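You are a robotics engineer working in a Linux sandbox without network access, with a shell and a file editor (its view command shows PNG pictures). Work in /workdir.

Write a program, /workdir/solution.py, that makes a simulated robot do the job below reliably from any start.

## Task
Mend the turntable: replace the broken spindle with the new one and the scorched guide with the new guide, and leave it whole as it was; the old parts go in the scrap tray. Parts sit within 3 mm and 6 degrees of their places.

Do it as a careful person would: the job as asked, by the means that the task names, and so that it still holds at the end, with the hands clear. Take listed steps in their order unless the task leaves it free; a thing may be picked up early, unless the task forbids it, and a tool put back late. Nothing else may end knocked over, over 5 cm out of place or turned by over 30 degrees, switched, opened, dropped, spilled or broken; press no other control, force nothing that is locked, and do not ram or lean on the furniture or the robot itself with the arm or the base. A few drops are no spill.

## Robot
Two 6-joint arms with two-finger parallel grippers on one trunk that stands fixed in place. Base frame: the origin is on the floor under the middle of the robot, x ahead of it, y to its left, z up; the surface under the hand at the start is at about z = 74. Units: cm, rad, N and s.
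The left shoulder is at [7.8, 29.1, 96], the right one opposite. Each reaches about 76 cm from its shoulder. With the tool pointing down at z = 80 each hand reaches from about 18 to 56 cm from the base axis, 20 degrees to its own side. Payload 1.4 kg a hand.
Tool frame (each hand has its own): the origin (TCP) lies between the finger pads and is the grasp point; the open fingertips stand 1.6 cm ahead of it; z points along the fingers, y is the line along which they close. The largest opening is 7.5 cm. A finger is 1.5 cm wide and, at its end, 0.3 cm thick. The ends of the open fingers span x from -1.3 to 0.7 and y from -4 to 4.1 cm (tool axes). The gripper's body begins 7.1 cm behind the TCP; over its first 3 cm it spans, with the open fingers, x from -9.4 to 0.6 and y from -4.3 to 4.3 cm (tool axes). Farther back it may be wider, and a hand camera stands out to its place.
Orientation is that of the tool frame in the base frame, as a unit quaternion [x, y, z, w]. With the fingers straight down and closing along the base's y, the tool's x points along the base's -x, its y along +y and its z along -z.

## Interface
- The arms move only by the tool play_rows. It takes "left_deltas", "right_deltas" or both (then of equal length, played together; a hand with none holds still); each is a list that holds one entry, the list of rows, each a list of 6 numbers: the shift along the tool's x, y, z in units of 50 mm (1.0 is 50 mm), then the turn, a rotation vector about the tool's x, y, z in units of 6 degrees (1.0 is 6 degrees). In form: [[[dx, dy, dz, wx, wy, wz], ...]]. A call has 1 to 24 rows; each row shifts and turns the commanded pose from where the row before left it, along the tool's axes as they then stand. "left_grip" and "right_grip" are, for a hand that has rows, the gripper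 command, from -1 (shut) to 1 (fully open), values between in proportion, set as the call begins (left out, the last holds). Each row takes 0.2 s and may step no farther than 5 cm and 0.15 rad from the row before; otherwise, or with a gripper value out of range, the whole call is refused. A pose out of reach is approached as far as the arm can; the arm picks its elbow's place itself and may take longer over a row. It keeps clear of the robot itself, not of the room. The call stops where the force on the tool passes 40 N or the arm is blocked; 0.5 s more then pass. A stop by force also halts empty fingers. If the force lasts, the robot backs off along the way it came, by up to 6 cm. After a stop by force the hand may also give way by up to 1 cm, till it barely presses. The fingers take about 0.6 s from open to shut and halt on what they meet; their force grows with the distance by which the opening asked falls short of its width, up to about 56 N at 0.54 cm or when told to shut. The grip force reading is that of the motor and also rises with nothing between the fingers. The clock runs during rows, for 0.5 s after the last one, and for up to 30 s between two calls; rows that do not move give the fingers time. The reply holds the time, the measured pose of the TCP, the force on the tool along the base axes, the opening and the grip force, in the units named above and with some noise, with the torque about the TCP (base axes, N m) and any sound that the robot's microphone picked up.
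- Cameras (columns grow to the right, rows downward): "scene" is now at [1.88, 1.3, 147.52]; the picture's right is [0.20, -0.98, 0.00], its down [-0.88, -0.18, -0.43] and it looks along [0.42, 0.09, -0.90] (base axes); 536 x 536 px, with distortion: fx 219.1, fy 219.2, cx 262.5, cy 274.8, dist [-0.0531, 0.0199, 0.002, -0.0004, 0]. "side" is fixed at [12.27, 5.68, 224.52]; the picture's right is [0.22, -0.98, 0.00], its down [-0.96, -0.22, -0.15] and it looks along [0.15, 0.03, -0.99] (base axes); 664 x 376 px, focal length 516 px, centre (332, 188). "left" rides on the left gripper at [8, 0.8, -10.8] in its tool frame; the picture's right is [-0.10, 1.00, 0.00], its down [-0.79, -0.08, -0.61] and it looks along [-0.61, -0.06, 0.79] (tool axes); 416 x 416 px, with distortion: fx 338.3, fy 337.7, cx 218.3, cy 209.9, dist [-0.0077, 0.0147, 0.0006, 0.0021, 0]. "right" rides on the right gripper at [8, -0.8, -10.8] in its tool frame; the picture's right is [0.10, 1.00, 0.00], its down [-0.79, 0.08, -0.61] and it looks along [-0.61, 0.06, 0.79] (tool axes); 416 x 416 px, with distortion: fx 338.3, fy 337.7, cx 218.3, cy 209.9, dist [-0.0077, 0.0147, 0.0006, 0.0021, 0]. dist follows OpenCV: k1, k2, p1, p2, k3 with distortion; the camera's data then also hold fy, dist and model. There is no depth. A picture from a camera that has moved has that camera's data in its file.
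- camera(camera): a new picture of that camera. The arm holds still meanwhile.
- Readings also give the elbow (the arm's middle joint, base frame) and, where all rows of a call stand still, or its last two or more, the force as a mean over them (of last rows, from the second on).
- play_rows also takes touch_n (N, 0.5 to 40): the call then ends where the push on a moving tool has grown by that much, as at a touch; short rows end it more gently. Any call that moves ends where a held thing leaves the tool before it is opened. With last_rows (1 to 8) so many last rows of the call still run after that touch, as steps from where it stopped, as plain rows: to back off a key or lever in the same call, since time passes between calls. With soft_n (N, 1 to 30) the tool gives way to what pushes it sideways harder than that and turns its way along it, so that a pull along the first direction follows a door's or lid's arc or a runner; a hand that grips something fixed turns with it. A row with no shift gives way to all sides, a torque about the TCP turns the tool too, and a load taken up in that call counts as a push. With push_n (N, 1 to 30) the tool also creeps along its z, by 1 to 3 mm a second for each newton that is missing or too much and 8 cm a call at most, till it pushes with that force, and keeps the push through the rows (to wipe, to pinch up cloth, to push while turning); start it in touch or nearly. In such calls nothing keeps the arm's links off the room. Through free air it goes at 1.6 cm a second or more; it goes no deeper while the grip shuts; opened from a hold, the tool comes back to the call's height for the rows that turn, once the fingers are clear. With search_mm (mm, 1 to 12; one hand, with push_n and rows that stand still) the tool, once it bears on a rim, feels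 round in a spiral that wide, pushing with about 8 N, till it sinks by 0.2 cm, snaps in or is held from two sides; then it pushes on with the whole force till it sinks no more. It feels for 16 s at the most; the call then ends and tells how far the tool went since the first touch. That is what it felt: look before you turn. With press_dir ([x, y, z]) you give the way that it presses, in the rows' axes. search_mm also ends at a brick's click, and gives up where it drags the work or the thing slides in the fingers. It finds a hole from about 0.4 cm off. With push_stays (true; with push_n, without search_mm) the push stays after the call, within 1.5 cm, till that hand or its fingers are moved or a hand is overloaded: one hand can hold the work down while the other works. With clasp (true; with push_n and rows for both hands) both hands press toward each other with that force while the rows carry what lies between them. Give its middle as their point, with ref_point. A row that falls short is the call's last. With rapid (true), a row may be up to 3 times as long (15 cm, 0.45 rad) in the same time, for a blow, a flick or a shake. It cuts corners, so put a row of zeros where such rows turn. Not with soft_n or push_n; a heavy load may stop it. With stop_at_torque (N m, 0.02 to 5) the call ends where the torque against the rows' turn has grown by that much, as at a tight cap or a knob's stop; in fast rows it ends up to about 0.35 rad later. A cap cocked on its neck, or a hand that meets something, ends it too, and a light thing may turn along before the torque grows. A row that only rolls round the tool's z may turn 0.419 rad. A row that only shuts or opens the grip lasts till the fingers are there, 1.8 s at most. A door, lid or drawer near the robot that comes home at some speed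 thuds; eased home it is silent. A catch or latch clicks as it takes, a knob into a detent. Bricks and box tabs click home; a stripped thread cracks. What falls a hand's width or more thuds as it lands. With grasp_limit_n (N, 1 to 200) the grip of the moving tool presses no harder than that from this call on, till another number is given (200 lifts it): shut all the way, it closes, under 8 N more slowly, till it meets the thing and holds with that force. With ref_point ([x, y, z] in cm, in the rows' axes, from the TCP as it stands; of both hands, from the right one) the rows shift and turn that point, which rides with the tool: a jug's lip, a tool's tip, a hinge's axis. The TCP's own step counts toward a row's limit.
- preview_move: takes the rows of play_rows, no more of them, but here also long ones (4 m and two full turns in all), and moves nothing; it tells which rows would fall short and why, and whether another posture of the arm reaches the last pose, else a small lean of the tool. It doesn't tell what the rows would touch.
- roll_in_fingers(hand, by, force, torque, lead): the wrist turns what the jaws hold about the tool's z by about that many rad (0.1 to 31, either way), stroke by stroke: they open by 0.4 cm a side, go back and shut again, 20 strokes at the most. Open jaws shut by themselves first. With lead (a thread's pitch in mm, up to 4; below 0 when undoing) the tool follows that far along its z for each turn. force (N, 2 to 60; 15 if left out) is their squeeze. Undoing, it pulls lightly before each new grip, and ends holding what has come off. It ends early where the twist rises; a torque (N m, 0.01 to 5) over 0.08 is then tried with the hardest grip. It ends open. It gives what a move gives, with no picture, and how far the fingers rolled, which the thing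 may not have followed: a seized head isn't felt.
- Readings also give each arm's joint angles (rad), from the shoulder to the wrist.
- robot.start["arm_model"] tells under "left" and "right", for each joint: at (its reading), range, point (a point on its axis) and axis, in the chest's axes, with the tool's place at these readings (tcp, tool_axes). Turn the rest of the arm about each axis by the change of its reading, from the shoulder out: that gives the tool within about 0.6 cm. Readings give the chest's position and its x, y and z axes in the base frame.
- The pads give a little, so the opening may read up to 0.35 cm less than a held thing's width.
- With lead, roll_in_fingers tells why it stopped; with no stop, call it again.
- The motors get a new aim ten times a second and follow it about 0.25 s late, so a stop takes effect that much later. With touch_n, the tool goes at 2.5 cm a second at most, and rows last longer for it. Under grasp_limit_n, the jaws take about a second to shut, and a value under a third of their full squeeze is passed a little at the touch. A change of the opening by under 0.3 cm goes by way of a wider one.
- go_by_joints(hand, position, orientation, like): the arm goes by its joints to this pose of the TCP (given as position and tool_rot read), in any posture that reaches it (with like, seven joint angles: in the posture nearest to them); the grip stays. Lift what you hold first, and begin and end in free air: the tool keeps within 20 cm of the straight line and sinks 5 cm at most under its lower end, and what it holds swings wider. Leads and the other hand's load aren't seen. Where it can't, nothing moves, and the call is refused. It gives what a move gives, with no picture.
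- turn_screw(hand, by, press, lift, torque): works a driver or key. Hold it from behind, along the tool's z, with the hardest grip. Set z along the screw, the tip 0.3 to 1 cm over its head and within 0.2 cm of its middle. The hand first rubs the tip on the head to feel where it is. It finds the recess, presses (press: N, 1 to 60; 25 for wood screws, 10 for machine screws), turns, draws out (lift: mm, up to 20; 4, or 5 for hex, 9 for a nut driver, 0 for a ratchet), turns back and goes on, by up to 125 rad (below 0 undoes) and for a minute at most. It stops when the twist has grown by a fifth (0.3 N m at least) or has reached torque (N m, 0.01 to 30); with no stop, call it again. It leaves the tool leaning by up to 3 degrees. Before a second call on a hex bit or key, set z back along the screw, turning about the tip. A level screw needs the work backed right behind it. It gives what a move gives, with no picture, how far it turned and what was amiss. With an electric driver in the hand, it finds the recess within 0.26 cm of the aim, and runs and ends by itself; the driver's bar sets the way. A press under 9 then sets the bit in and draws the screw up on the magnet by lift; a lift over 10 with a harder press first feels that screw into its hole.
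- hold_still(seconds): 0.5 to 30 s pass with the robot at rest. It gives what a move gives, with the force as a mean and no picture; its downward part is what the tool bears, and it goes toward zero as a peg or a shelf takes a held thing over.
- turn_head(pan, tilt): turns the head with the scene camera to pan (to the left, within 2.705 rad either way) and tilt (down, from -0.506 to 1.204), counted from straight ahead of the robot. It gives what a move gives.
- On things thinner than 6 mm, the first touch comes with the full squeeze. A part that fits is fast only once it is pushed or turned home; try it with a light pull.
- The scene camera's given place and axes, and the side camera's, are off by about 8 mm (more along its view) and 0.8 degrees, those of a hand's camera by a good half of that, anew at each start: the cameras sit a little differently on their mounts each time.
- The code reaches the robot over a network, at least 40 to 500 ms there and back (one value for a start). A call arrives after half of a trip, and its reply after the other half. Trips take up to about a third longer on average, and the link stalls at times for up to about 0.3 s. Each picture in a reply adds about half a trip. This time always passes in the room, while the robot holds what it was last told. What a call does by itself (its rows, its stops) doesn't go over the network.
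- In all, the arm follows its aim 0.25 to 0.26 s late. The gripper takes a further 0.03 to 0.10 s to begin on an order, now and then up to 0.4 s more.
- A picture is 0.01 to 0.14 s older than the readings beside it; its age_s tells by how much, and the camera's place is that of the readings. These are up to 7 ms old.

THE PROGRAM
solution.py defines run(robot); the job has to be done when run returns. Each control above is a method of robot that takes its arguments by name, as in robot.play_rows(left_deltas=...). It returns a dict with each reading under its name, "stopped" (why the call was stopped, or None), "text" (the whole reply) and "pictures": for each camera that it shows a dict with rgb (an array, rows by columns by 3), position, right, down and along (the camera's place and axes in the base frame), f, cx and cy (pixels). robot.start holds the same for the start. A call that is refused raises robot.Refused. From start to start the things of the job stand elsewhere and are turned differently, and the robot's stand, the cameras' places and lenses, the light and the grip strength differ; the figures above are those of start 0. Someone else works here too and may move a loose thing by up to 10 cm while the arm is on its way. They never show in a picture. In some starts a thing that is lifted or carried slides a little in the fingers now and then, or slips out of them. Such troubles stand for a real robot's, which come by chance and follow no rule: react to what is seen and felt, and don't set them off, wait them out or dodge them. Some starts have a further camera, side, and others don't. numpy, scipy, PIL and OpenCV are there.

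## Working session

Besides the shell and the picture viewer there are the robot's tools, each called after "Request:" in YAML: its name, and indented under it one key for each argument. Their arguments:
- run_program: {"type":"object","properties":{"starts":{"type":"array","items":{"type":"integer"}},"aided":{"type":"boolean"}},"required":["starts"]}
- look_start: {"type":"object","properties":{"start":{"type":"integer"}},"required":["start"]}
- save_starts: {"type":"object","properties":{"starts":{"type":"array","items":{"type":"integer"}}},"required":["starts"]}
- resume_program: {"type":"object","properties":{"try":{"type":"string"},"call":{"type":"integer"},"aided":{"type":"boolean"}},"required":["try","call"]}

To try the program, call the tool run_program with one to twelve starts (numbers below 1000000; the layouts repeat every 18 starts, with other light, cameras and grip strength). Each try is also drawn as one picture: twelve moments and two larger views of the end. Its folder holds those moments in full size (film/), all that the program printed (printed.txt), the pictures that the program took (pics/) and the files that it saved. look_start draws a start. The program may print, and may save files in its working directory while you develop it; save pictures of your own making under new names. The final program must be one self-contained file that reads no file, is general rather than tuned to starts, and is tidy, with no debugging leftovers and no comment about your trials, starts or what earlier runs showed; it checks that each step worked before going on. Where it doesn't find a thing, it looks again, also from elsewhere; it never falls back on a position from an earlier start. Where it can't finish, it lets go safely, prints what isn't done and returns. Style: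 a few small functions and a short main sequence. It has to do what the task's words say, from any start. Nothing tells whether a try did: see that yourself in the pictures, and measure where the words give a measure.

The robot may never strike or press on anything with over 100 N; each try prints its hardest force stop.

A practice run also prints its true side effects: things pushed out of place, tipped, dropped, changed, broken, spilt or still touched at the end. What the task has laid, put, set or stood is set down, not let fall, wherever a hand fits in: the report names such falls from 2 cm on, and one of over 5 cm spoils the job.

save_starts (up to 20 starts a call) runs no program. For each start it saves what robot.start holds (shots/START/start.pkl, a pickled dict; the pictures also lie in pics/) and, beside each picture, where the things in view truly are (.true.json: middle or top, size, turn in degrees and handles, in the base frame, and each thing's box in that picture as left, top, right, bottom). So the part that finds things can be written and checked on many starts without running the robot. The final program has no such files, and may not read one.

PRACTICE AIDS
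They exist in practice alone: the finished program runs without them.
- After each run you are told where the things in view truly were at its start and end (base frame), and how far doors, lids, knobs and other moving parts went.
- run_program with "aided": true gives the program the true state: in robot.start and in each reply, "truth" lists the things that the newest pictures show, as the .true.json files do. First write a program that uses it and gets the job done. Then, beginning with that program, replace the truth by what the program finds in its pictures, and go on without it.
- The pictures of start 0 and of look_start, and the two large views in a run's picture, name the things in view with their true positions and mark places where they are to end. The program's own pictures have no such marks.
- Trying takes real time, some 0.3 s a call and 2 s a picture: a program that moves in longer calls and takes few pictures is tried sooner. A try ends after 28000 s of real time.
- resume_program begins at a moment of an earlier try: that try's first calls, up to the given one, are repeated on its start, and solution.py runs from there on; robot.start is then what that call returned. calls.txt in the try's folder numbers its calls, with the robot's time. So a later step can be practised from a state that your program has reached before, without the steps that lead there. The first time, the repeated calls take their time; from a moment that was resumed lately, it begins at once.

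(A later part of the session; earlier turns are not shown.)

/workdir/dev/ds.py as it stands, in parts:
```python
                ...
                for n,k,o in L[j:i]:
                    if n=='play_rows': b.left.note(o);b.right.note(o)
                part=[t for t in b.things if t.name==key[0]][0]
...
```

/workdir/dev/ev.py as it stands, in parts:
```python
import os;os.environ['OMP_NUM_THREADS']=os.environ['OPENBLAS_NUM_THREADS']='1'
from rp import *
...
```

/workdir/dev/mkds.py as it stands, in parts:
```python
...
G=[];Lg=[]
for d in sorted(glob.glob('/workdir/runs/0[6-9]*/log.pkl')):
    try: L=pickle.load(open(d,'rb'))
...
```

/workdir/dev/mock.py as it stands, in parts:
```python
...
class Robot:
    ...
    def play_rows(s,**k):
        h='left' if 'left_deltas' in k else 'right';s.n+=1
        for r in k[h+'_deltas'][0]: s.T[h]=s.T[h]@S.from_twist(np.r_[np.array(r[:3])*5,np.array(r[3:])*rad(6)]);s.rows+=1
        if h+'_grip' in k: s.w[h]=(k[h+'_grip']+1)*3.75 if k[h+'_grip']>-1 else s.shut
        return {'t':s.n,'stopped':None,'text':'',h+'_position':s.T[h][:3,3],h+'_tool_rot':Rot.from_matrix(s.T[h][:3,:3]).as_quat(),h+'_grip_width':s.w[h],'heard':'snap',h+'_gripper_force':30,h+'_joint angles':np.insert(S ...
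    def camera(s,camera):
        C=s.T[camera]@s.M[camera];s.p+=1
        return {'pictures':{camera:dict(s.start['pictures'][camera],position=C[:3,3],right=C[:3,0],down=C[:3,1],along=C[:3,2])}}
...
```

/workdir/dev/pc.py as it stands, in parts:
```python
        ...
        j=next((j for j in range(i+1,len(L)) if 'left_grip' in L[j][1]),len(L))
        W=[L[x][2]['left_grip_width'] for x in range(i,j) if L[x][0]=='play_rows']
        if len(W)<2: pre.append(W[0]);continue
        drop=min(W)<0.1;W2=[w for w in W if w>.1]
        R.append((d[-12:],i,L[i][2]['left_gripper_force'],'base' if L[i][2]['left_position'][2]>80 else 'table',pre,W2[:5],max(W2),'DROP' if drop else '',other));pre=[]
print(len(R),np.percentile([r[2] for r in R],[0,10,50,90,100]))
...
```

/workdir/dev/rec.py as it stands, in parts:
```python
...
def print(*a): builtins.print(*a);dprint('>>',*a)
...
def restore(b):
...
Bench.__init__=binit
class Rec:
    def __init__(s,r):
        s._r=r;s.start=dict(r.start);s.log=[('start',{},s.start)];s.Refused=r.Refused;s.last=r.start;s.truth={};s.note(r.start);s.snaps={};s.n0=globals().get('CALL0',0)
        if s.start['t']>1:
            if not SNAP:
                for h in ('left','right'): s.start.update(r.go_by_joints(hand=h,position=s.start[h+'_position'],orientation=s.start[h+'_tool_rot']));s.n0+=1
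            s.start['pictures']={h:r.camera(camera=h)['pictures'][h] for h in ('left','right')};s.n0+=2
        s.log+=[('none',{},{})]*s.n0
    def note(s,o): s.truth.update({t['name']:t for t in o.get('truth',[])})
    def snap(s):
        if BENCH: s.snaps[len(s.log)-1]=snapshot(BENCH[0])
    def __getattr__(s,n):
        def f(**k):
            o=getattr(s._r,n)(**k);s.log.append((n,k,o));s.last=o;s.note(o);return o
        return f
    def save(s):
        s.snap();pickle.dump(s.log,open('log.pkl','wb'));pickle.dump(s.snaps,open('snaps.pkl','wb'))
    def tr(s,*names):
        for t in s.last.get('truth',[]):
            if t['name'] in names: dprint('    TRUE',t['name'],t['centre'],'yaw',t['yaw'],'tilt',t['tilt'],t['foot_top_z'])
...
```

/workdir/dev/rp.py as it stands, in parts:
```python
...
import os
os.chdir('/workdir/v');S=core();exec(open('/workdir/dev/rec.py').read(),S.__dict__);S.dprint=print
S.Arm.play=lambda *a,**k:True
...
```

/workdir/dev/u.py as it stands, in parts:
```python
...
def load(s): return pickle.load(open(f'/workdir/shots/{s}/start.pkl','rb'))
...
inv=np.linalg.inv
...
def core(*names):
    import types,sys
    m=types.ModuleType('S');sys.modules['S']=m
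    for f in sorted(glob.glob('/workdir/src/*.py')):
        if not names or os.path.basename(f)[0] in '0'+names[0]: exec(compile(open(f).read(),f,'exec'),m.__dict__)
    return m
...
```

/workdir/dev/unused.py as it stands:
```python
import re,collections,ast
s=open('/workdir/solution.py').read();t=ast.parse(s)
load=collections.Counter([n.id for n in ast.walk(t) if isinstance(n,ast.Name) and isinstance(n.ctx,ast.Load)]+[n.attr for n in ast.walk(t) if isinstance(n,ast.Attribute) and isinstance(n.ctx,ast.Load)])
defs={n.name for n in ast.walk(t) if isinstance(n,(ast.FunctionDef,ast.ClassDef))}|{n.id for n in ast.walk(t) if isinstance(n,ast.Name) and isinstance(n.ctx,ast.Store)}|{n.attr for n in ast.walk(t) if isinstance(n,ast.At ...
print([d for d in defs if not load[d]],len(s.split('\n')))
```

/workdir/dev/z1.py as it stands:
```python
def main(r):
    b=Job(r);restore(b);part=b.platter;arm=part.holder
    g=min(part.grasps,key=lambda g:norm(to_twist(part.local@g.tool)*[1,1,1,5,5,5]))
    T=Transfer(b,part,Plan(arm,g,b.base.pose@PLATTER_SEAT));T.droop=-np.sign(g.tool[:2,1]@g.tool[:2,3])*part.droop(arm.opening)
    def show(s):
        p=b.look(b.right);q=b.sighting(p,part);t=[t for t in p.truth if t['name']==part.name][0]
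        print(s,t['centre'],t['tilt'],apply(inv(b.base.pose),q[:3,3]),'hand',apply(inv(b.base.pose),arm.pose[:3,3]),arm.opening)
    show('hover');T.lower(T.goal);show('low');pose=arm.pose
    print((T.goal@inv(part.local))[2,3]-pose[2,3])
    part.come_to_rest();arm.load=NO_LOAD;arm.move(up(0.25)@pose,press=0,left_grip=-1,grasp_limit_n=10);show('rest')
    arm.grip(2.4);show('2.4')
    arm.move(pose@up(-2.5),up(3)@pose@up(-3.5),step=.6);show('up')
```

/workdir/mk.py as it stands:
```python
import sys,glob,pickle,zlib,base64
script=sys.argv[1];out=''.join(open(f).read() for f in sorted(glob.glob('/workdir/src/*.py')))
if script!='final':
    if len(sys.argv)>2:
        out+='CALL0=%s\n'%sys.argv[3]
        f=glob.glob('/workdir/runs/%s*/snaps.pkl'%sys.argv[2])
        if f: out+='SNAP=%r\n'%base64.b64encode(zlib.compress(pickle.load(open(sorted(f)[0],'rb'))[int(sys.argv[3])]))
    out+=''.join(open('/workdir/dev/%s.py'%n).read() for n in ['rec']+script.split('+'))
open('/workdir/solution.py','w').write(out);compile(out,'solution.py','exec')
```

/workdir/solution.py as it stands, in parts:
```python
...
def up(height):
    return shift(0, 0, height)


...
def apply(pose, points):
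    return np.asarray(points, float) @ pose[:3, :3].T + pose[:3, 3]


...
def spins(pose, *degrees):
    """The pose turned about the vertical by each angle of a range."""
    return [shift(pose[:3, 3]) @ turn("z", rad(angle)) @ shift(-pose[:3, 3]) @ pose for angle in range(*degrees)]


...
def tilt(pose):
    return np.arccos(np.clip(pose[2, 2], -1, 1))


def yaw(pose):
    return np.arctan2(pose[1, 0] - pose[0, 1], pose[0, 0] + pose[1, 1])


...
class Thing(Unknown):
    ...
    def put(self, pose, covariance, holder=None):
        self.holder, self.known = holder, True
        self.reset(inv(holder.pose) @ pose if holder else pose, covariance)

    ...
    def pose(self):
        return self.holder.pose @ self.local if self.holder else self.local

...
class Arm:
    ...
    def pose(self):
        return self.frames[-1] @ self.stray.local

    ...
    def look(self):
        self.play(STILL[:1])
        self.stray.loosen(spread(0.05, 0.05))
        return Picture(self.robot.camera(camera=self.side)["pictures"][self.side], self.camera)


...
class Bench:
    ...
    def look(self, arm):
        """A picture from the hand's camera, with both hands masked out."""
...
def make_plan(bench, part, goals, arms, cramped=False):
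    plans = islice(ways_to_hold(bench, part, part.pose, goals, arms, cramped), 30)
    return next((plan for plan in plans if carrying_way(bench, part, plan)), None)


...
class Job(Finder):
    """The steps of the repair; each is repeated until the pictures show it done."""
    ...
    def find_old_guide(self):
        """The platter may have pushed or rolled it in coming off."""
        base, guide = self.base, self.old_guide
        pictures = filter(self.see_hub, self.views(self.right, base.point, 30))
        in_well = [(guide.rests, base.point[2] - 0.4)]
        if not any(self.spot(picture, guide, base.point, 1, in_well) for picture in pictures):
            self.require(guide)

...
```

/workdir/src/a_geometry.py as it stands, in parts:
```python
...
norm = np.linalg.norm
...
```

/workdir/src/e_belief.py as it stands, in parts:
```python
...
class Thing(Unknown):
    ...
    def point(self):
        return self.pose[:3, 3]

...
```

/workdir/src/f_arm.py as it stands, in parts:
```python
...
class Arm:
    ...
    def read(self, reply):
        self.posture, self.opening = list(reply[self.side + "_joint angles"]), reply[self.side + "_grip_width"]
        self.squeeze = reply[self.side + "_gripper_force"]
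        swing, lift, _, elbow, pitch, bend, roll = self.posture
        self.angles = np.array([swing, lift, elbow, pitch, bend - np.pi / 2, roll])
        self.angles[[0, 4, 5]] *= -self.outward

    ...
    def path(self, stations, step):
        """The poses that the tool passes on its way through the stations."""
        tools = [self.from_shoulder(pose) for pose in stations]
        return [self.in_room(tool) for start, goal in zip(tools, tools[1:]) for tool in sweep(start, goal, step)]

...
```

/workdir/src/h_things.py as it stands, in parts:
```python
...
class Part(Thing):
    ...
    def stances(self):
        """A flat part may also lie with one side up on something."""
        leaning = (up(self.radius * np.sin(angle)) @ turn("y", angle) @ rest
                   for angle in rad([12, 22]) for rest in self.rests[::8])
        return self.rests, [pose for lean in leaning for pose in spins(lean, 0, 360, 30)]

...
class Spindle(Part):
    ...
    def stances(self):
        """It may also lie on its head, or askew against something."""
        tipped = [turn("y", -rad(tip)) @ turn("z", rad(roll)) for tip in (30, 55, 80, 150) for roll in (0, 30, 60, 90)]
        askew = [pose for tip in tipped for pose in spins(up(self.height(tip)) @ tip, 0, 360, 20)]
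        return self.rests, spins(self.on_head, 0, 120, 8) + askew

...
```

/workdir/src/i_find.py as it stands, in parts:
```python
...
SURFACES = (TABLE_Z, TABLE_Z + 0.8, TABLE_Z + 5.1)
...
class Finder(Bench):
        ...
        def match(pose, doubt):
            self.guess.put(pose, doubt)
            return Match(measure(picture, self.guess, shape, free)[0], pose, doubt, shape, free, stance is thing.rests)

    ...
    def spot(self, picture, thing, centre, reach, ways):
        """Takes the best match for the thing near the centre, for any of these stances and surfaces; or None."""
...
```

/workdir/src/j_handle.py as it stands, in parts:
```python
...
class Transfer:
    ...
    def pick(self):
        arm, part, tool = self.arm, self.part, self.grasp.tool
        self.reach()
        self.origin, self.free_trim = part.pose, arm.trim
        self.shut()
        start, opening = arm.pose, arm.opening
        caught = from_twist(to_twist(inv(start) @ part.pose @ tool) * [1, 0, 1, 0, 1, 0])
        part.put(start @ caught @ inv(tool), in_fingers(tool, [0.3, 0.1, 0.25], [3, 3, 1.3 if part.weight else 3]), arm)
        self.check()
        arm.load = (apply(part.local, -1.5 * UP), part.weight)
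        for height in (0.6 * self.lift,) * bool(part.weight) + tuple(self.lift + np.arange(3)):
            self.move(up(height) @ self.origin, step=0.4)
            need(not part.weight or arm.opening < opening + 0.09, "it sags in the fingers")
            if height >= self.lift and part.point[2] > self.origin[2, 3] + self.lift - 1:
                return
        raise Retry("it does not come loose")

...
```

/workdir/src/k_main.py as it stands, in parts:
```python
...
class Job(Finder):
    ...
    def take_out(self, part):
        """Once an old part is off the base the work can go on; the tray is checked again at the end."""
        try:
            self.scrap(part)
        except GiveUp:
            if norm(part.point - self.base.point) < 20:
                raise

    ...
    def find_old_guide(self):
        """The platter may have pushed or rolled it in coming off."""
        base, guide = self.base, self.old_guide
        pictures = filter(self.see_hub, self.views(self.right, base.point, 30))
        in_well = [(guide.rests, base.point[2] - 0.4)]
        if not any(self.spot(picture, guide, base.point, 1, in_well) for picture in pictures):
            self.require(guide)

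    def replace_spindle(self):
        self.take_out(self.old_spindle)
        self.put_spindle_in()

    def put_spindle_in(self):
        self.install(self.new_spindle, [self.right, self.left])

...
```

View /workdir/runs/097_start310035/film.png

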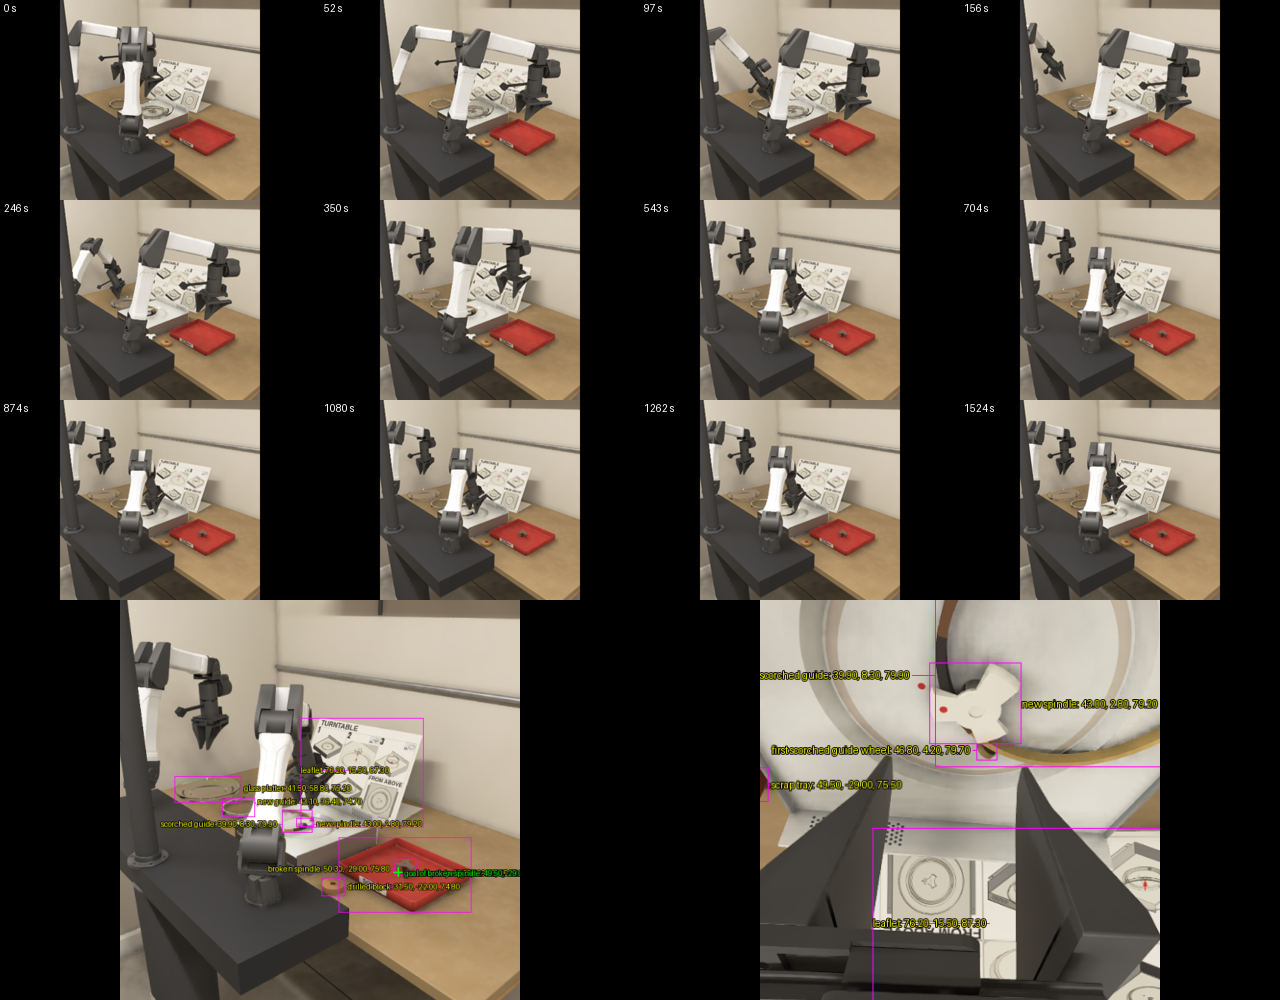

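```bash
cd /workdir/dev && cat > sn.py <<'E'
from u import *
import sys
rows=[]
for d in sorted(glob.glob('/workdir/runs/0[6-9]*/log.pkl')):
    run=d.split('/')[-2]
    txt=open(d.replace('log.pkl','dbg.txt')).read() if os.path.exists(d.replace('log.pkl','dbg.txt')) else ''
    import re
    a=re.search(r'===== set_platter_aside (\d+)',txt);b=re.search(r'===== find_old_guide (\d+)',txt)
    if not(a and b): continue
    L=pickle.load(open(d,'rb'));seq=[];after=[]
    for i in range(int(a[1]),int(b[1])):
        n,k,o=L[i]
        if n!='play_rows' or 'left_deltas' not in k: continue
        if k.get('left_grip')==-1: seq.append((o['left_grip_width'],o['left_gripper_force'],o['left_position'][2]));after=[]
        elif seq and 'left_grip' not in k and o['left_grip_width']<2: after.append(o['left_grip_width'])
        elif after: break
    rows.append((run,seq,after));del L
pickle.dump(rows,open('sn.pkl','wb'))
F=np.array([r[1][0][:2] for r in rows]);print(len(rows),'first opening',np.percentile(F[:,0],[0,10,25,50,75,90,100]),'force',np.percentile(F[:,1],[0,10,50,90,100]),np.corrcoef(F.T)[0,1])
print('reshuts',np.bincount([len(r[1]) for r in rows]))
for run,seq,after in rows:
    if len(seq)>2 or '310035' in run: print(run,'F%.0f'%seq[0][1],' '.join('%.2f@%.2f'%(w,z-seq[0][2]) for w,f,z in seq),'|',after)
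E
timeout 200 python sn.py
```

```text
Traceback (most recent call last):
  File "/workdir/dev/sn.py", line 19, in <module>
    F=np.array([r[1][0][:2] for r in rows]);print(len(rows),'first opening',np.percentile(F[:,0],[0,10,25,50,75,90,100]),'force',np.percentile(F[:,1],[0,10,50,90,100]),np.corrcoef(F.T)[0,1])
                ~~~~^^^
IndexError: list index out of range
```

```bash
cd /workdir && f=runs/096_start310035/dbg.txt; sed -n 1,25p runs/097_start310035/dbg.txt | grep " base " | cut -c1-120; n=$(grep -n "===== set_platter" $f | cut -d: -f1); sed -n "$n,+26p" $f | cut -c1-135; sed -n 115,119p runs/097_start310035/dbg.txt | cut -c1-170
```

```text
   pic 8 l base OK 0.86/268 chi 1 [43.06  3.05 79.  ] yaw 1.5 tilt 0.0  
   pic 12 r base OK 1.00/213 chi 2 [42.81  3.18 79.  ] yaw 0.1 tilt 0.0  
   pic 15 r base OK 0.98/188 chi 5 [42.82  3.26 78.99] yaw -0.3 tilt 0.0  
   pic 18 r base OK 0.88/212 chi 6 [42.76  3.13 78.99] yaw -0.0 tilt 0.0  
   pic 30 l base OK 0.84/192 chi 5 [42.73  3.21 79.01] yaw 0.1 tilt 0.1  
   pic 33 l base OK 0.90/236 chi 7 [42.7   3.23 79.01] yaw -0.2 tilt 0.1  
   pic 36 l base OK 1.00/179 chi 4 [42.68  3.21 79.01] yaw -0.2 tilt 0.1  
===== set_platter_aside 39
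#40 t71 l to [32. 42. 97.] err [-0.14  0.08  0.01] [0.3 0.2 0. ] trim 2 Fz -1.0 w 7.5   
#41 t76 r to [ 35.2  -1.1 101.5] err [-0.2  -0.08  0.06] [0.2 0.2 0.1] trim 5 Fz -3.6 w 7.5   
   pic 43 r glass platter OK 1.00/78 chi 0 [42.83  3.15 82.29] yaw 0.0 tilt 0.2 rel [ 0.2  -0.08  3.29] TRUE [43.0, 3.0, 81.1] -90.0 0
#44 t80 l to [33.2 44.8 99.3] err [0.04 0.01 0.09] [ 0.2 -0.1 -0.1] trim 2 Fz -0.2 w 7.5   
#47 t84 l to [27.8 54.1 99.3] err [-0.09 -0.13 -0.16] [ 0.   0.1 -0. ] trim 8 Fz -1.0 w 7.5   
#50 t90 r to [ 32. -42.  97.] err [0.19 0.27 0.23] [-0.1 -0.2 -0.1] trim 3 Fz 1.7 w 7.5   
#52 t96 l to [31.2 11.5 85.9] err [ 0.12 -0.21  0.07] [-0.1  0.   0.2] trim 6 Fz -0.2 w 2.39   
#53 t99 l to [32.6 11.1 83.6] err [ 0.09 -0.32  0.17] [-0.3 -0.5 -0.1] trim 5 Fz -0.3 w 2.39   
#54 t101 l to [32.6 11.1 83.6] err [-0.14 -0.02 -0.05] [ 0.2  0.3 -0.4] trim 5 Fz 0.2 w 2.39   
#55 t103 l to [33.5 10.8 82.1] err [ 0.01 -0.07  0.06] [-0.1 -0.2 -0. ] trim 5 Fz -0.1 w 2.39   
#58 t108 l to [33.5 10.8 81.9] err [-0.03 -0.01  0.05] [-0.   0.1  0. ] trim 5 Fz 1.4 w 2.42   
#61 t112 l to [33.5 10.8 81.7] err [ 0.31 -0.22  0.26] [-0.4 -0.6 -0.2] trim 5 Fz 1.0 w 2.42   
#62 t114 l to [33.5 10.8 81.7] err [ 0.3  -0.22  0.3 ] [-0.5 -0.5  0. ] trim 6 Fz 0.9 w 2.44   
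#65 t123 l to [33.5 10.8 82. ] err [ 0.09 -0.05 -0.04] [-0.3  0.1  0.1] trim 7 Fz -0.3 w 2.44   
#66 t124 l to [33.5 10.8 82. ] err [ 0.08 -0.   -0.02] [-0.2  0.1  0.1] trim 8 Fz 0.8 w 2.45   
#69 t132 l to [33.5 10.8 84.7] err [-0.25  0.36 -0.25] [0.7 0.6 0.5] trim 5 Fz -5.7 w 0.41   
#70 t135 l to [33.5 10.8 86.4] err [-0.12  0.24 -0.07] [0.7 0.4 0.1] trim 3 Fz -4.9 w 0.41   
#73 t148 l to [29.1 64.2 80.4] err [0.11 0.09 0.07] [ 0.6 -0.8 -0.7] trim 3 Fz -5.6 w 0.42   
#74 t151 l to [29.3 64.8 77.4] err [0.17 0.09 0.09] [ 0.2 -0.2 -0.1] trim 3 Fz -4.9 w 0.42   
#75 t154 l to [29.2 64.1 76. ] err [-0.    0.04  0.1 ] [ 0.2 -0.   0. ] trim 3 Fz -2.9 w 0.42 1.0  
#76 t156 l to [29.2 64.2 76.1] err [ 0.02 -0.07 -0.08] [-0.3 -0.   0.1] trim 5 Fz 1.0 w 0.42 0  
#78 t161 l to [27.6 64.3 82.2] err [-0.05 -0.01  0.04] [-0.2  0.2 -0. ] trim 4 Fz -0.8 w 2.42   
#79 t165 l to [37.1 56.1 91.9] err [ 0.04 -0.16  0.01] [-0.4 -0.  -0.1] trim 6 Fz -0.7 w 2.42   
   pic 81 l glass platter OK 1.00/74 chi 1 [39.74 58.38 76.26] yaw 9.9 tilt 0.1  TRUE [40.5, 58.2, 75.2] -78.0 0
===== find_old_guide 81
#82 t171 r to [37.2 -0.6 94.8] err [-0.04  0.33 -0.05] [-0.1  0.6  0.4] trim 21 Fz 2.6 w 7.5   
===== find_old_guide 174
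#175 t338 r to [36.9 -0.7 94.8] err [-0.05  0.26  0.23] [ 0.3 -0.   0.1] trim 3 Fz 0.7 w 7.5   
   pic 177 r base OK* 0.61/79 chi 1 [42.36  3.   79.  ] yaw 0.0 tilt 0.0  
   pic 177 r scorched guide OK* 0.62/103 chi 5 [41.36  2.2  80.62] yaw 62.9 tilt 0.5 rel [-1.01 -0.81  1.63] TRUE [39.7, 7.4, 79.9] -30.0 1
===== replace_spindle 177
```

```bash
cd /workdir/dev && python - <<'E'
from u import *
rows=[r for r in pickle.load(open('sn.pkl','rb')) if r[1]]
F=np.array([r[1][0][:2] for r in rows]);print(len(rows),'first opening',np.percentile(F[:,0],[0,10,25,50,75,90,100]),'force',np.percentile(F[:,1],[0,10,50,90,100]),np.corrcoef(F.T)[0,1])
print('shuts',np.bincount([len(r[1]) for r in rows]))
for run,seq,after in rows:
    if len(seq)>2 or '310035' in run: print(run,'F%.0f'%seq[0][1],' '.join('%.2f@%.2f'%(w,z-seq[0][2]) for w,f,z in seq),'|',after[:5])
E
```

```text
64 first opening [0.38  0.42  0.44  0.495 0.865 1.028 1.21 ] force [49.6  52.7  57.45 59.1  60.3 ] -0.1550416152677494
shuts [ 0 20 26  5  7  5  0  0  0  1]
062_start162 F56 0.40@0.00 0.42@-0.21 0.88@-0.09 0.65@-0.05 | [0.65, 0.65, 0.65, 0.65, 0.65]
062_start164 F60 0.43@0.00 0.91@0.30 0.82@0.36 0.43@0.05 | [0.43, 0.43, 0.43, 0.43, 0.43]
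062_start168 F57 0.46@0.00 0.41@-0.15 0.43@-0.21 0.41@-0.32 1.00@-0.07 0.41@0.41 0.41@0.25 0.46@0.16 0.49@0.09 | [0.49, 0.49, 0.49, 0.49, 0.49]
068_start2002 F53 0.45@0.00 0.42@-0.10 1.09@0.16 0.80@0.22 0.42@-0.08 | [0.43, 0.43, 0.43, 0.43, 0.43]
071_start176 F57 0.43@0.00 0.43@-0.08 0.43@-0.14 0.43@-0.23 0.41@-0.38 | [0.41, 0.41, 0.41, 0.41, 0.41]
071_start177 F57 0.89@0.00 0.76@0.03 0.46@-0.26 | [0.46, 0.46, 0.46, 0.46, 0.46]
071_start183 F59 0.44@0.00 0.83@0.28 0.81@0.29 0.47@0.09 | [0.47, 0.47, 0.47, 0.47, 0.47]
072_start176 F57 0.41@0.00 0.41@-0.01 0.46@-0.02 0.41@-0.17 0.41@-0.34 | [0.41, 0.41, 0.43, 0.43, 0.43]
080_start2002 F53 0.42@0.00 0.42@-0.10 1.02@0.23 0.45@-0.02 | [0.45, 0.45, 0.67, 0.53, 0.43]
080_start2013 F58 0.38@0.00 0.42@-0.01 0.42@-0.09 0.77@0.25 0.42@-0.15 | [0.42, 0.42, 0.42, 0.42, 0.42]
091_start310010 F58 0.44@0.00 0.42@-0.11 0.82@0.22 0.69@0.22 | [0.43, 0.43, 0.43, 0.43, 0.43]
092_start310001 F58 0.42@0.00 0.82@0.16 0.50@0.03 | [0.5, 0.5, 0.41, 0.41, 0.41]
093_start310001 F56 0.40@0.00 0.79@-0.04 0.50@-0.12 | [0.5, 0.5, 0.5, 0.5, 0.5]
093_start310005 F58 0.44@0.00 0.41@-0.15 0.48@-0.11 | [0.48, 0.48, 0.48, 0.48, 0.48]
093_start310008 F59 0.46@0.00 0.46@-0.09 1.25@0.07 0.68@0.15 | [0.61, 0.61, 0.61, 0.46, 0.42]
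096_start310035 F58 0.42@0.00 0.42@0.01 1.25@0.23 0.42@0.02 | [0.41, 0.41, 0.41, 0.42, 0.42]
097_start310034 F60 0.43@0.00 0.99@0.21 0.40@-0.13 | [0.4, 0.4, 0.4, 0.4, 0.4]
097_start310035 F58 0.42@0.00 0.42@-0.12 0.41@-0.15 0.41@-0.34 0.41@-0.41 | [0.41, 0.41, 0.48, 0.0, 0.0]
```

```bash
cd /workdir && python - <<'E'
import pickle
L=pickle.load(open('runs/097_start310035/log.pkl','rb'))
C=[(i,L[i][0],L[i][1]) for i in range(58,80)]
open('solution.py','w').write('import numpy as np\nC=%r\n'%C+'''
def run(robot):
    def tr(i,o):
        T={t['name']:t for t in robot.camera(camera='scene').get('truth',[])}
        print(i,o['left_grip_width'],o['left_position'][2],*[(T[n]['centre'],T[n]['yaw'],T[n]['tilt']) for n in ('glass platter','scorched guide') if n in T])
    tr(57,robot.start)
    for i,n,k in C:
        o=getattr(robot,n)(**k)
        if 'left_grip' in k or i>72: tr(i,o)
''')
E
```

```text
(no output)
```

Request:
resume_program:
  try: "097_start310035"
  call: 57
  aided: true

```text
start 310035: the program ran to its end; ended at 157 s after 38 calls; force stops 0; side effects: none; picture: runs/098_start310035/film.png
truly, at the start (base frame, cm): new guide middle [42.5, 36.9, 74.7], turned -68.0 degrees; glass platter middle [43.0, 3.0, 81.1], turned -90.0 degrees; new spindle middle [28.1, -14.2, 75.4], turned -11.0 degrees; scrap top [49.5, -29.0, 74.4], turned -90.0 degrees; drilled block middle [31.5, -22.0, 74.8], turned -90.0 degrees; first new guide wheel middle [45.5, 29.4, 74.7], turned to -0.0 degrees (shut 0.0, open 360.0); third new guide wheel middle [34.6, 38.0, 74.7], turned to -0.0 degrees (shut 0.0, open 360.0); scrap tray middle [49.5, -29.0, 75.5], turned -90.0 degrees
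truly, at the end (base frame, cm): new guide middle [42.5, 36.9, 74.7], turned -68.0 degrees; glass platter middle [43.7, 1.3, 81.5], turned -94.0 degrees; new spindle middle [28.1, -14.2, 75.4], turned -11.0 degrees; scorched guide middle [42.7, 3.1, 79.2], turned -40.0 degrees; scrap top [49.5, -29.0, 74.4], turned -90.0 degrees; third new guide wheel middle [34.6, 38.0, 74.7], turned to -0.0 degrees (shut 0.0, open 360.0); first new guide wheel middle [45.5, 29.4, 74.7], turned to -0.0 degrees (shut 0.0, open 360.0); drilled block middle [31.5, -22.0, 74.8], turned -90.0 degrees; scrap tray middle [49.5, -29.0, 75.5], turned -90.0 degrees
truly, parts that move: first new guide wheel turns from 0 (shut) to 360 (open) degrees: -0 at the start, -0 to -0 on the way, -0 at the end; third new guide wheel turns from 0 (shut) to 360 (open) degrees: -0 at the start, -0 to -0 on the way, -0 at the end
57 2.39 82.4 ([43.0, 3.0, 81.1], -90.0, 0)
58 0.48 82.34 ([43.2, 3.0, 81.2], -90.0, 2)
59 2.38 82.34 ([43.4, 2.7, 81.1], -90.0, 0)
62 0.45 82.17 ([43.3, 2.9, 81.3], -90.0, 4)
63 2.45 82.14 ([43.4, 2.8, 81.1], -90.0, 0)
66 0.43 82.1 ([43.2, 3.0, 81.4], -91.0, 5) ([43.0, 2.8, 79.3], -41.0, 2)
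67 2.44 82.11 ([43.4, 2.8, 81.1], -90.0, 0)
70 0.43 82.05 ([43.2, 2.9, 81.4], -90.0, 5) ([42.9, 2.6, 79.3], -41.0, 2)
71 2.44 82.06 ([43.4, 2.7, 81.1], -89.0, 1)
73 2.44 81.87 ([43.4, 2.7, 81.2], -89.0, 2) ([43.0, 2.6, 79.2], -41.0, 0)
74 0.9 82.08 ([43.4, 2.7, 81.2], -90.0, 3) ([43.0, 2.5, 79.2], -41.0, 1)
75 0.55 84.62 ([42.7, 3.0, 82.0], -89.0, 4) ([42.9, 2.6, 79.2], -41.0, 0)
76 0.55 84.56 ([42.6, 3.0, 82.0], -89.0, 5) ([42.9, 2.6, 79.2], -41.0, 0)
77 0.0 89.85 ([43.7, 1.3, 81.5], -94.0, 7) ([42.7, 3.1, 79.2], -40.0, 0)
78 0.0 87.93 ([43.7, 1.3, 81.5], -94.0, 7) ([42.7, 3.1, 79.2], -40.0, 0)
79 0.0 87.94 ([43.7, 1.3, 81.5], -94.0, 7) ([42.7, 3.1, 79.2], -40.0, 0)
```

```bash
cd /workdir && python mk.py final
```

```text
(no output)
```

```bash
cd /workdir/dev && cat > lf.py <<'E'
import re,glob,numpy as np
np.set_printoptions(precision=2,suppress=True,linewidth=170)
pat=re.compile(r'#(\d+) t\d+ ([lr]) to \[(.*?)\] err \[(.*?)\] \[(.*?)\] trim (\d+) Fz (\S+) w (\S+)')
R=[]
for f in sorted(glob.glob('/workdir/runs/0[5-9]*/dbg.txt')):
    if int(f.split('/')[-2][:3])<56: continue
    ls=open(f).read().split('\n');last=None;cur=[]
    for i,l in enumerate(ls):
        if l.startswith('====='): stage=l.split()[1];last=None
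        m=re.match(r'   pic \d+ . (glass platter|new guide|scorched guide|new spindle|broken spindle) OK',l)
        if m and not (m[1]=='new spindle' and 'rel' in l): last=m[1]
        m=pat.match(l)
        if m and float(m[8])<1.2 and (cur or last=='glass platter'):
            cur.append((int(m[1]),np.array(m[3].split(),float),np.array(m[4].split(),float),float(m[7]),float(m[8]),int(m[6])))
        elif (m or l.startswith('>> glass')) and cur:
            lift=[c for c in cur[:4] if np.linalg.norm(c[1][:2]-cur[0][1][:2])<1.5]
            if len(lift)>1 and lift[1][1][2]-lift[0][1][2]>1.2 and lift[-1][4]>.2:
                R.append((f.split('/')[-2],lift,cur,l if l.startswith('>>') else ''))
            cur=[]
X=np.array([(r[1][-1][3],r[1][-1][2][2],r[1][-1][4]-r[1][0][4]) for r in R]);ok=np.array([not r[3] for r in R])
print(len(R),ok.sum())
for j,n in enumerate(('Fz','errz','dw')): print(n,np.percentile(X[ok,j],[0,5,25,50,75,95,98,100]))
for r,x in zip(R,X):
    if r[3] or x[0]>-3 or x[1]>.35 or x[2]>.04: print(r[0],r[1][0][0],'z%.0f'%r[1][0][1][2],x,[c[4] for c in r[2][:5]],[c[3] for c in r[2][:4]],r[3][18:45])
E
python lf.py
```

```text
177 172
Fz [-7.   -6.6  -6.1  -5.6  -5.28 -4.5  -4.14  0.1 ]
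errz [-0.33 -0.18 -0.09 -0.02  0.05  0.22  0.3   0.44]
dw [-0.04  0.    0.    0.    0.    0.    0.    0.04]
058_start167 325 z84 [ 0.1  -0.13  0.  ] [0.6, 0.6, 0.6, 0.6, 0.6] [0.6, -0.5, 0.2, 0.1] 
058_start172 60 z85 [-5.6  0.   0. ] [0.48, 0.48, 0.39, 0.0] [-5.7, -5.6, -3.5, 0.6] it is not between the finge
062_start170 280 z79 [-4.8   0.13  0.11] [0.42, 0.53] [-5.6, -4.8] it sags in the fingers; try
071_start182 291 z79 [-5.4   0.44  0.  ] [0.51, 0.51, 0.51, 0.51, 0.51] [-5.8, -5.4, -5.0, -6.0] 
071_start182 342 z85 [-4.9   0.1   0.04] [0.51, 0.55, 0.55, 0.55, 0.55] [-4.8, -5.6, -6.1, -4.9] 
078_start2020 568 z85 [-4.9  0.4  0. ] [0.49, 0.49, 0.49, 0.49, 0.49] [-5.2, -5.7, -6.6, -4.9] 
087_start2002 449 z79 [-6.7 -0.2  0. ] [0.48, 0.48, 0.34] [-5.6, -6.7, 0.7] its way is blocked; trying 
097_start310035 76 z85 [-2.1   0.55  0.07] [0.41, 0.48, 0.0] [-5.9, -2.1, -1.1] it is not between the finge
097_start310035 137 z80 [-5.   -0.21  0.07] [0.45, 0.52] [-5.0, -5.0] it sags in the fingers; try
```

```bash
cd /workdir && for f in runs/0[6-9]*/dbg.txt; do grep -A5 "===== find_old_guide" $f | grep -m1 "scorched guide OK" | awk '{print $6, $7}'; done | sed 's/\/.*//' | sort | uniq -c | tr '\n' ';'; echo
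python - <<'E'
def sub(f,a,b):
    s=open(f).read();assert s.count(a)==1,(f,a,s.count(a));open(f,'w').write(s.replace(a,b))
k='src/k_main.py'
sub('src/j_handle.py','opening + 0.09,','opening + 0.055,')
sub(k,'''        in_well = [(guide.rests, base.point[2] - 0.4)]
        if not any(self.spot(picture, guide, base.point, 1, in_well) for picture in pictures):
''','''        on_base = [(guide.rests, base.point[2] - 0.4), *product(guide.stances(), SURFACES[2:])]
        if not any(self.spot(picture, guide, base.point, 8, on_base) for picture in pictures):
''')
sub(k,'''    def replace_spindle(self):
        self.take_out(self.old_spindle)
''','''    def replace_spindle(self):
        """An old guide that has left its track would lie in the new spindle's way."""
        self.take_out(self.old_spindle)
        if norm((self.old_guide.point - self.base.point)[:2]) > 2.5:
            self.take_out(self.old_guide)
''')
E
python mk.py z0 097_start310035 174 && echo built
```

```text
      1 OK 0.75;      2 OK 0.83;      5 OK 0.86;      7 OK 0.87;     11 OK 0.88;     12 OK 0.89;      5 OK 0.90;      5 OK 0.91;      5 OK 0.92;      1 OK 0.94;      2 OK 0.97;      1 OK* 0.62;      1 OK* 0.81;      1 OK* 0.86;      2 OK* 0.88;      3 OK* 0.89;      3 OK* 0.91;
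built
```

Request:
resume_program:
  try: "097_start310035"
  call: 174
  aided: true

```text
start 310035: the program ran to its end; ended at 976 s after 326 calls; force stops 0; side effects: none; picture: runs/099_start310035/film.png
truly, at the start (base frame, cm): new guide middle [42.5, 36.9, 74.7], turned -68.0 degrees; glass platter middle [43.0, 3.0, 81.1], turned -90.0 degrees; new spindle middle [28.1, -14.2, 75.4], turned -11.0 degrees; scrap top [49.5, -29.0, 74.4], turned -90.0 degrees; drilled block middle [31.5, -22.0, 74.8], turned -90.0 degrees; first new guide wheel middle [45.5, 29.4, 74.7], turned to -0.0 degrees (shut 0.0, open 360.0); third new guide wheel middle [34.6, 38.0, 74.7], turned to -0.0 degrees (shut 0.0, open 360.0); scrap tray middle [49.5, -29.0, 75.5], turned -90.0 degrees
truly, at the end (base frame, cm): new guide middle [43.0, 3.1, 79.2], turned -39.0 degrees; glass platter middle [43.0, 3.0, 81.1], turned -88.0 degrees; new spindle middle [43.0, 2.8, 79.0], turned -90.0 degrees; broken spindle middle [50.6, -29.7, 75.8], turned -93.0 degrees; scorched guide middle [49.7, -28.7, 75.1], turned -45.0 degrees; scrap top [49.5, -29.0, 74.4], turned -90.0 degrees; third scorched guide wheel middle [42.0, -30.9, 75.1], turned to -44.4 degrees (shut 0.0, open 360.0); drilled block middle [31.5, -22.0, 74.8], turned -90.0 degrees; scrap tray middle [49.5, -29.0, 75.5], turned -90.0 degrees; first scorched guide wheel middle [55.4, -34.3, 75.1], turned to 11.6 degrees (shut 0.0, open 360.0); second scorched guide wheel middle [51.8, -21.0, 75.1], turned to -3.2 degrees (shut 0.0, open 360.0)
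truly, parts that move: first new guide wheel turns from 0 (shut) to 360 (open) degrees: -0 at the start, -303.8 to -0 on the way, -288.5 at the end; third new guide wheel turns from 0 (shut) to 360 (open) degrees: -0 at the start, -78.6 to -0 on the way, -77.5 at the end; third scorched guide wheel turns from 0 (shut) to 360 (open) degrees: -44.7 at the start, -44.7 to -44.4 on the way, -44.4 at the end; first scorched guide wheel turns from 0 (shut) to 360 (open) degrees: 7.6 at the start, 7.6 to 11.6 on the way, 11.6 at the end; second scorched guide wheel turns from 0 (shut) to 360 (open) degrees: -0.4 at the start, -3.3 to -0.4 on the way, -3.2 at the end; second new guide wheel turns from 0 (shut) to 360 (open) degrees: 314 at the start, 311.3 to 314 on the way, 311.4 at the end
```

```bash
cd /workdir && python mk.py final; grep -E "=====|>>|scorched guide OK" runs/099_start310035/dbg.txt | cut -c1-165 | head -30
```

```text
===== find_old_guide 176
   pic 179 r scorched guide OK 0.91/149 chi 0 [42.3   3.23 79.43] yaw 78.5 tilt 0.4 rel [-0.03  0.22  0.43] TRUE [43.0, 3.2, 79.2] -41.0 0
===== replace_spindle 179
===== replace_guide 246
   pic 248 r scorched guide OK 0.85/89 chi 1 [42.24  3.27 79.42] yaw 78.9 tilt 0.1 rel [-0.04  0.22  0.42] TRUE [43.0, 3.2, 79.2] -41.0 0
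   pic 255 r scorched guide OK 0.97/57 chi 0 [42.24  3.27 79.41] yaw 78.9 tilt 0.1 rel [-0.03  0.22  0.42] TRUE [43.0, 3.2, 79.2] -41.0 0
   pic 258 r scorched guide OK 0.96/50 chi 0 [42.24  3.27 79.41] yaw 78.9 tilt 0.2 rel [-0.03  0.22  0.41] TRUE [43.0, 3.2, 79.2] -41.0 0
   pic 263 r scorched guide OK 0.93/42 chi 1 [42.07  3.3  81.99] yaw 78.9 tilt 1.0 rel [-0.2   0.26  2.99] TRUE [42.8, 3.2, 82.0] -41.0 0
   pic 267 r scorched guide OK* 0.91/41 chi 0 [ 49.13 -29.03  78.16] yaw 74.8 tilt 0.8  TRUE [49.7, -28.9, 78.1] -45.0 2
   pic 274 r scorched guide OK* 0.97/155 chi 1 [ 49.07 -28.8   75.31] yaw 75.8 tilt 0.2  TRUE [49.7, -28.7, 75.1] -45.0 0
===== put_platter_back 404
>> MISFIT [0.23 0.08] [[43.2, 2.9, 81.1], [43.0, 3.1, 79.2]]
>> MISFIT [0.11 0.07] [[43.0, 3.0, 81.1], [43.0, 3.1, 79.2]]
===== check_scrap 488
   pic 497 r scorched guide OK* 0.88/142 chi 1 [ 49.16 -28.72  75.41] yaw 75.4 tilt 0.5  TRUE [49.7, -28.7, 75.1] -45.0 0
===== clear_hands 499
```

```bash
cd /workdir/dev && cat > og.py <<'E'
import os;os.environ['OMP_NUM_THREADS']='1'
from u import *
import time,base64,zlib,itertools
S=core();os.chdir('/tmp');exec(open('/workdir/dev/rec.py').read().split('class Rec')[0],S.__dict__)
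d='/workdir/runs/097_start310035/';L=pickle.load(open(d+'log.pkl','rb'));sn=pickle.load(open(d+'snaps.pkl','rb'))
class R:
    start=L[0][2];Refused=KeyError
    def play_rows(s,**k): return L[176][2]
    def camera(s,camera): return L[177][2]
b=S.Job(R());S.SNAP=base64.b64encode(zlib.compress(sn[174]));S.restore(b)
b.views=lambda *a:iter([b.look(b.right)])
t=time.time();b.find_old_guide();g=b.old_guide
print('%.1fs'%(time.time()-t),S.apply(inv(b.base.pose),g.point),np.degrees([S.yaw(g.pose),S.tilt(g.pose)]),'true rel -3.3 4.4 yaw -30')
floor=b.tray.pose@S.up(-2.6);b.old_spindle.put(floor@S.up(2.8),S.LOOSE)
p=S.make_plan(b,g,S.spins(floor@g.rests[0],0,360,15),[b.right,b.left]);print(p and (p.arm.side,(g.pose@p.grasp.tool)[:3,3]))
E
timeout 120 python og.py; cd ..; python mk.py final; awk 'length>120' solution.py | wc -l; python dev/unused.py; cp solution.py dev/final_100.py
```

```text
0.9s [-3.22  4.47  1.03] [89.4   1.87] true rel -3.3 4.4 yaw -30
('right', array([32.25,  9.89, 81.45]))
0
['run', '_'] 1940
```

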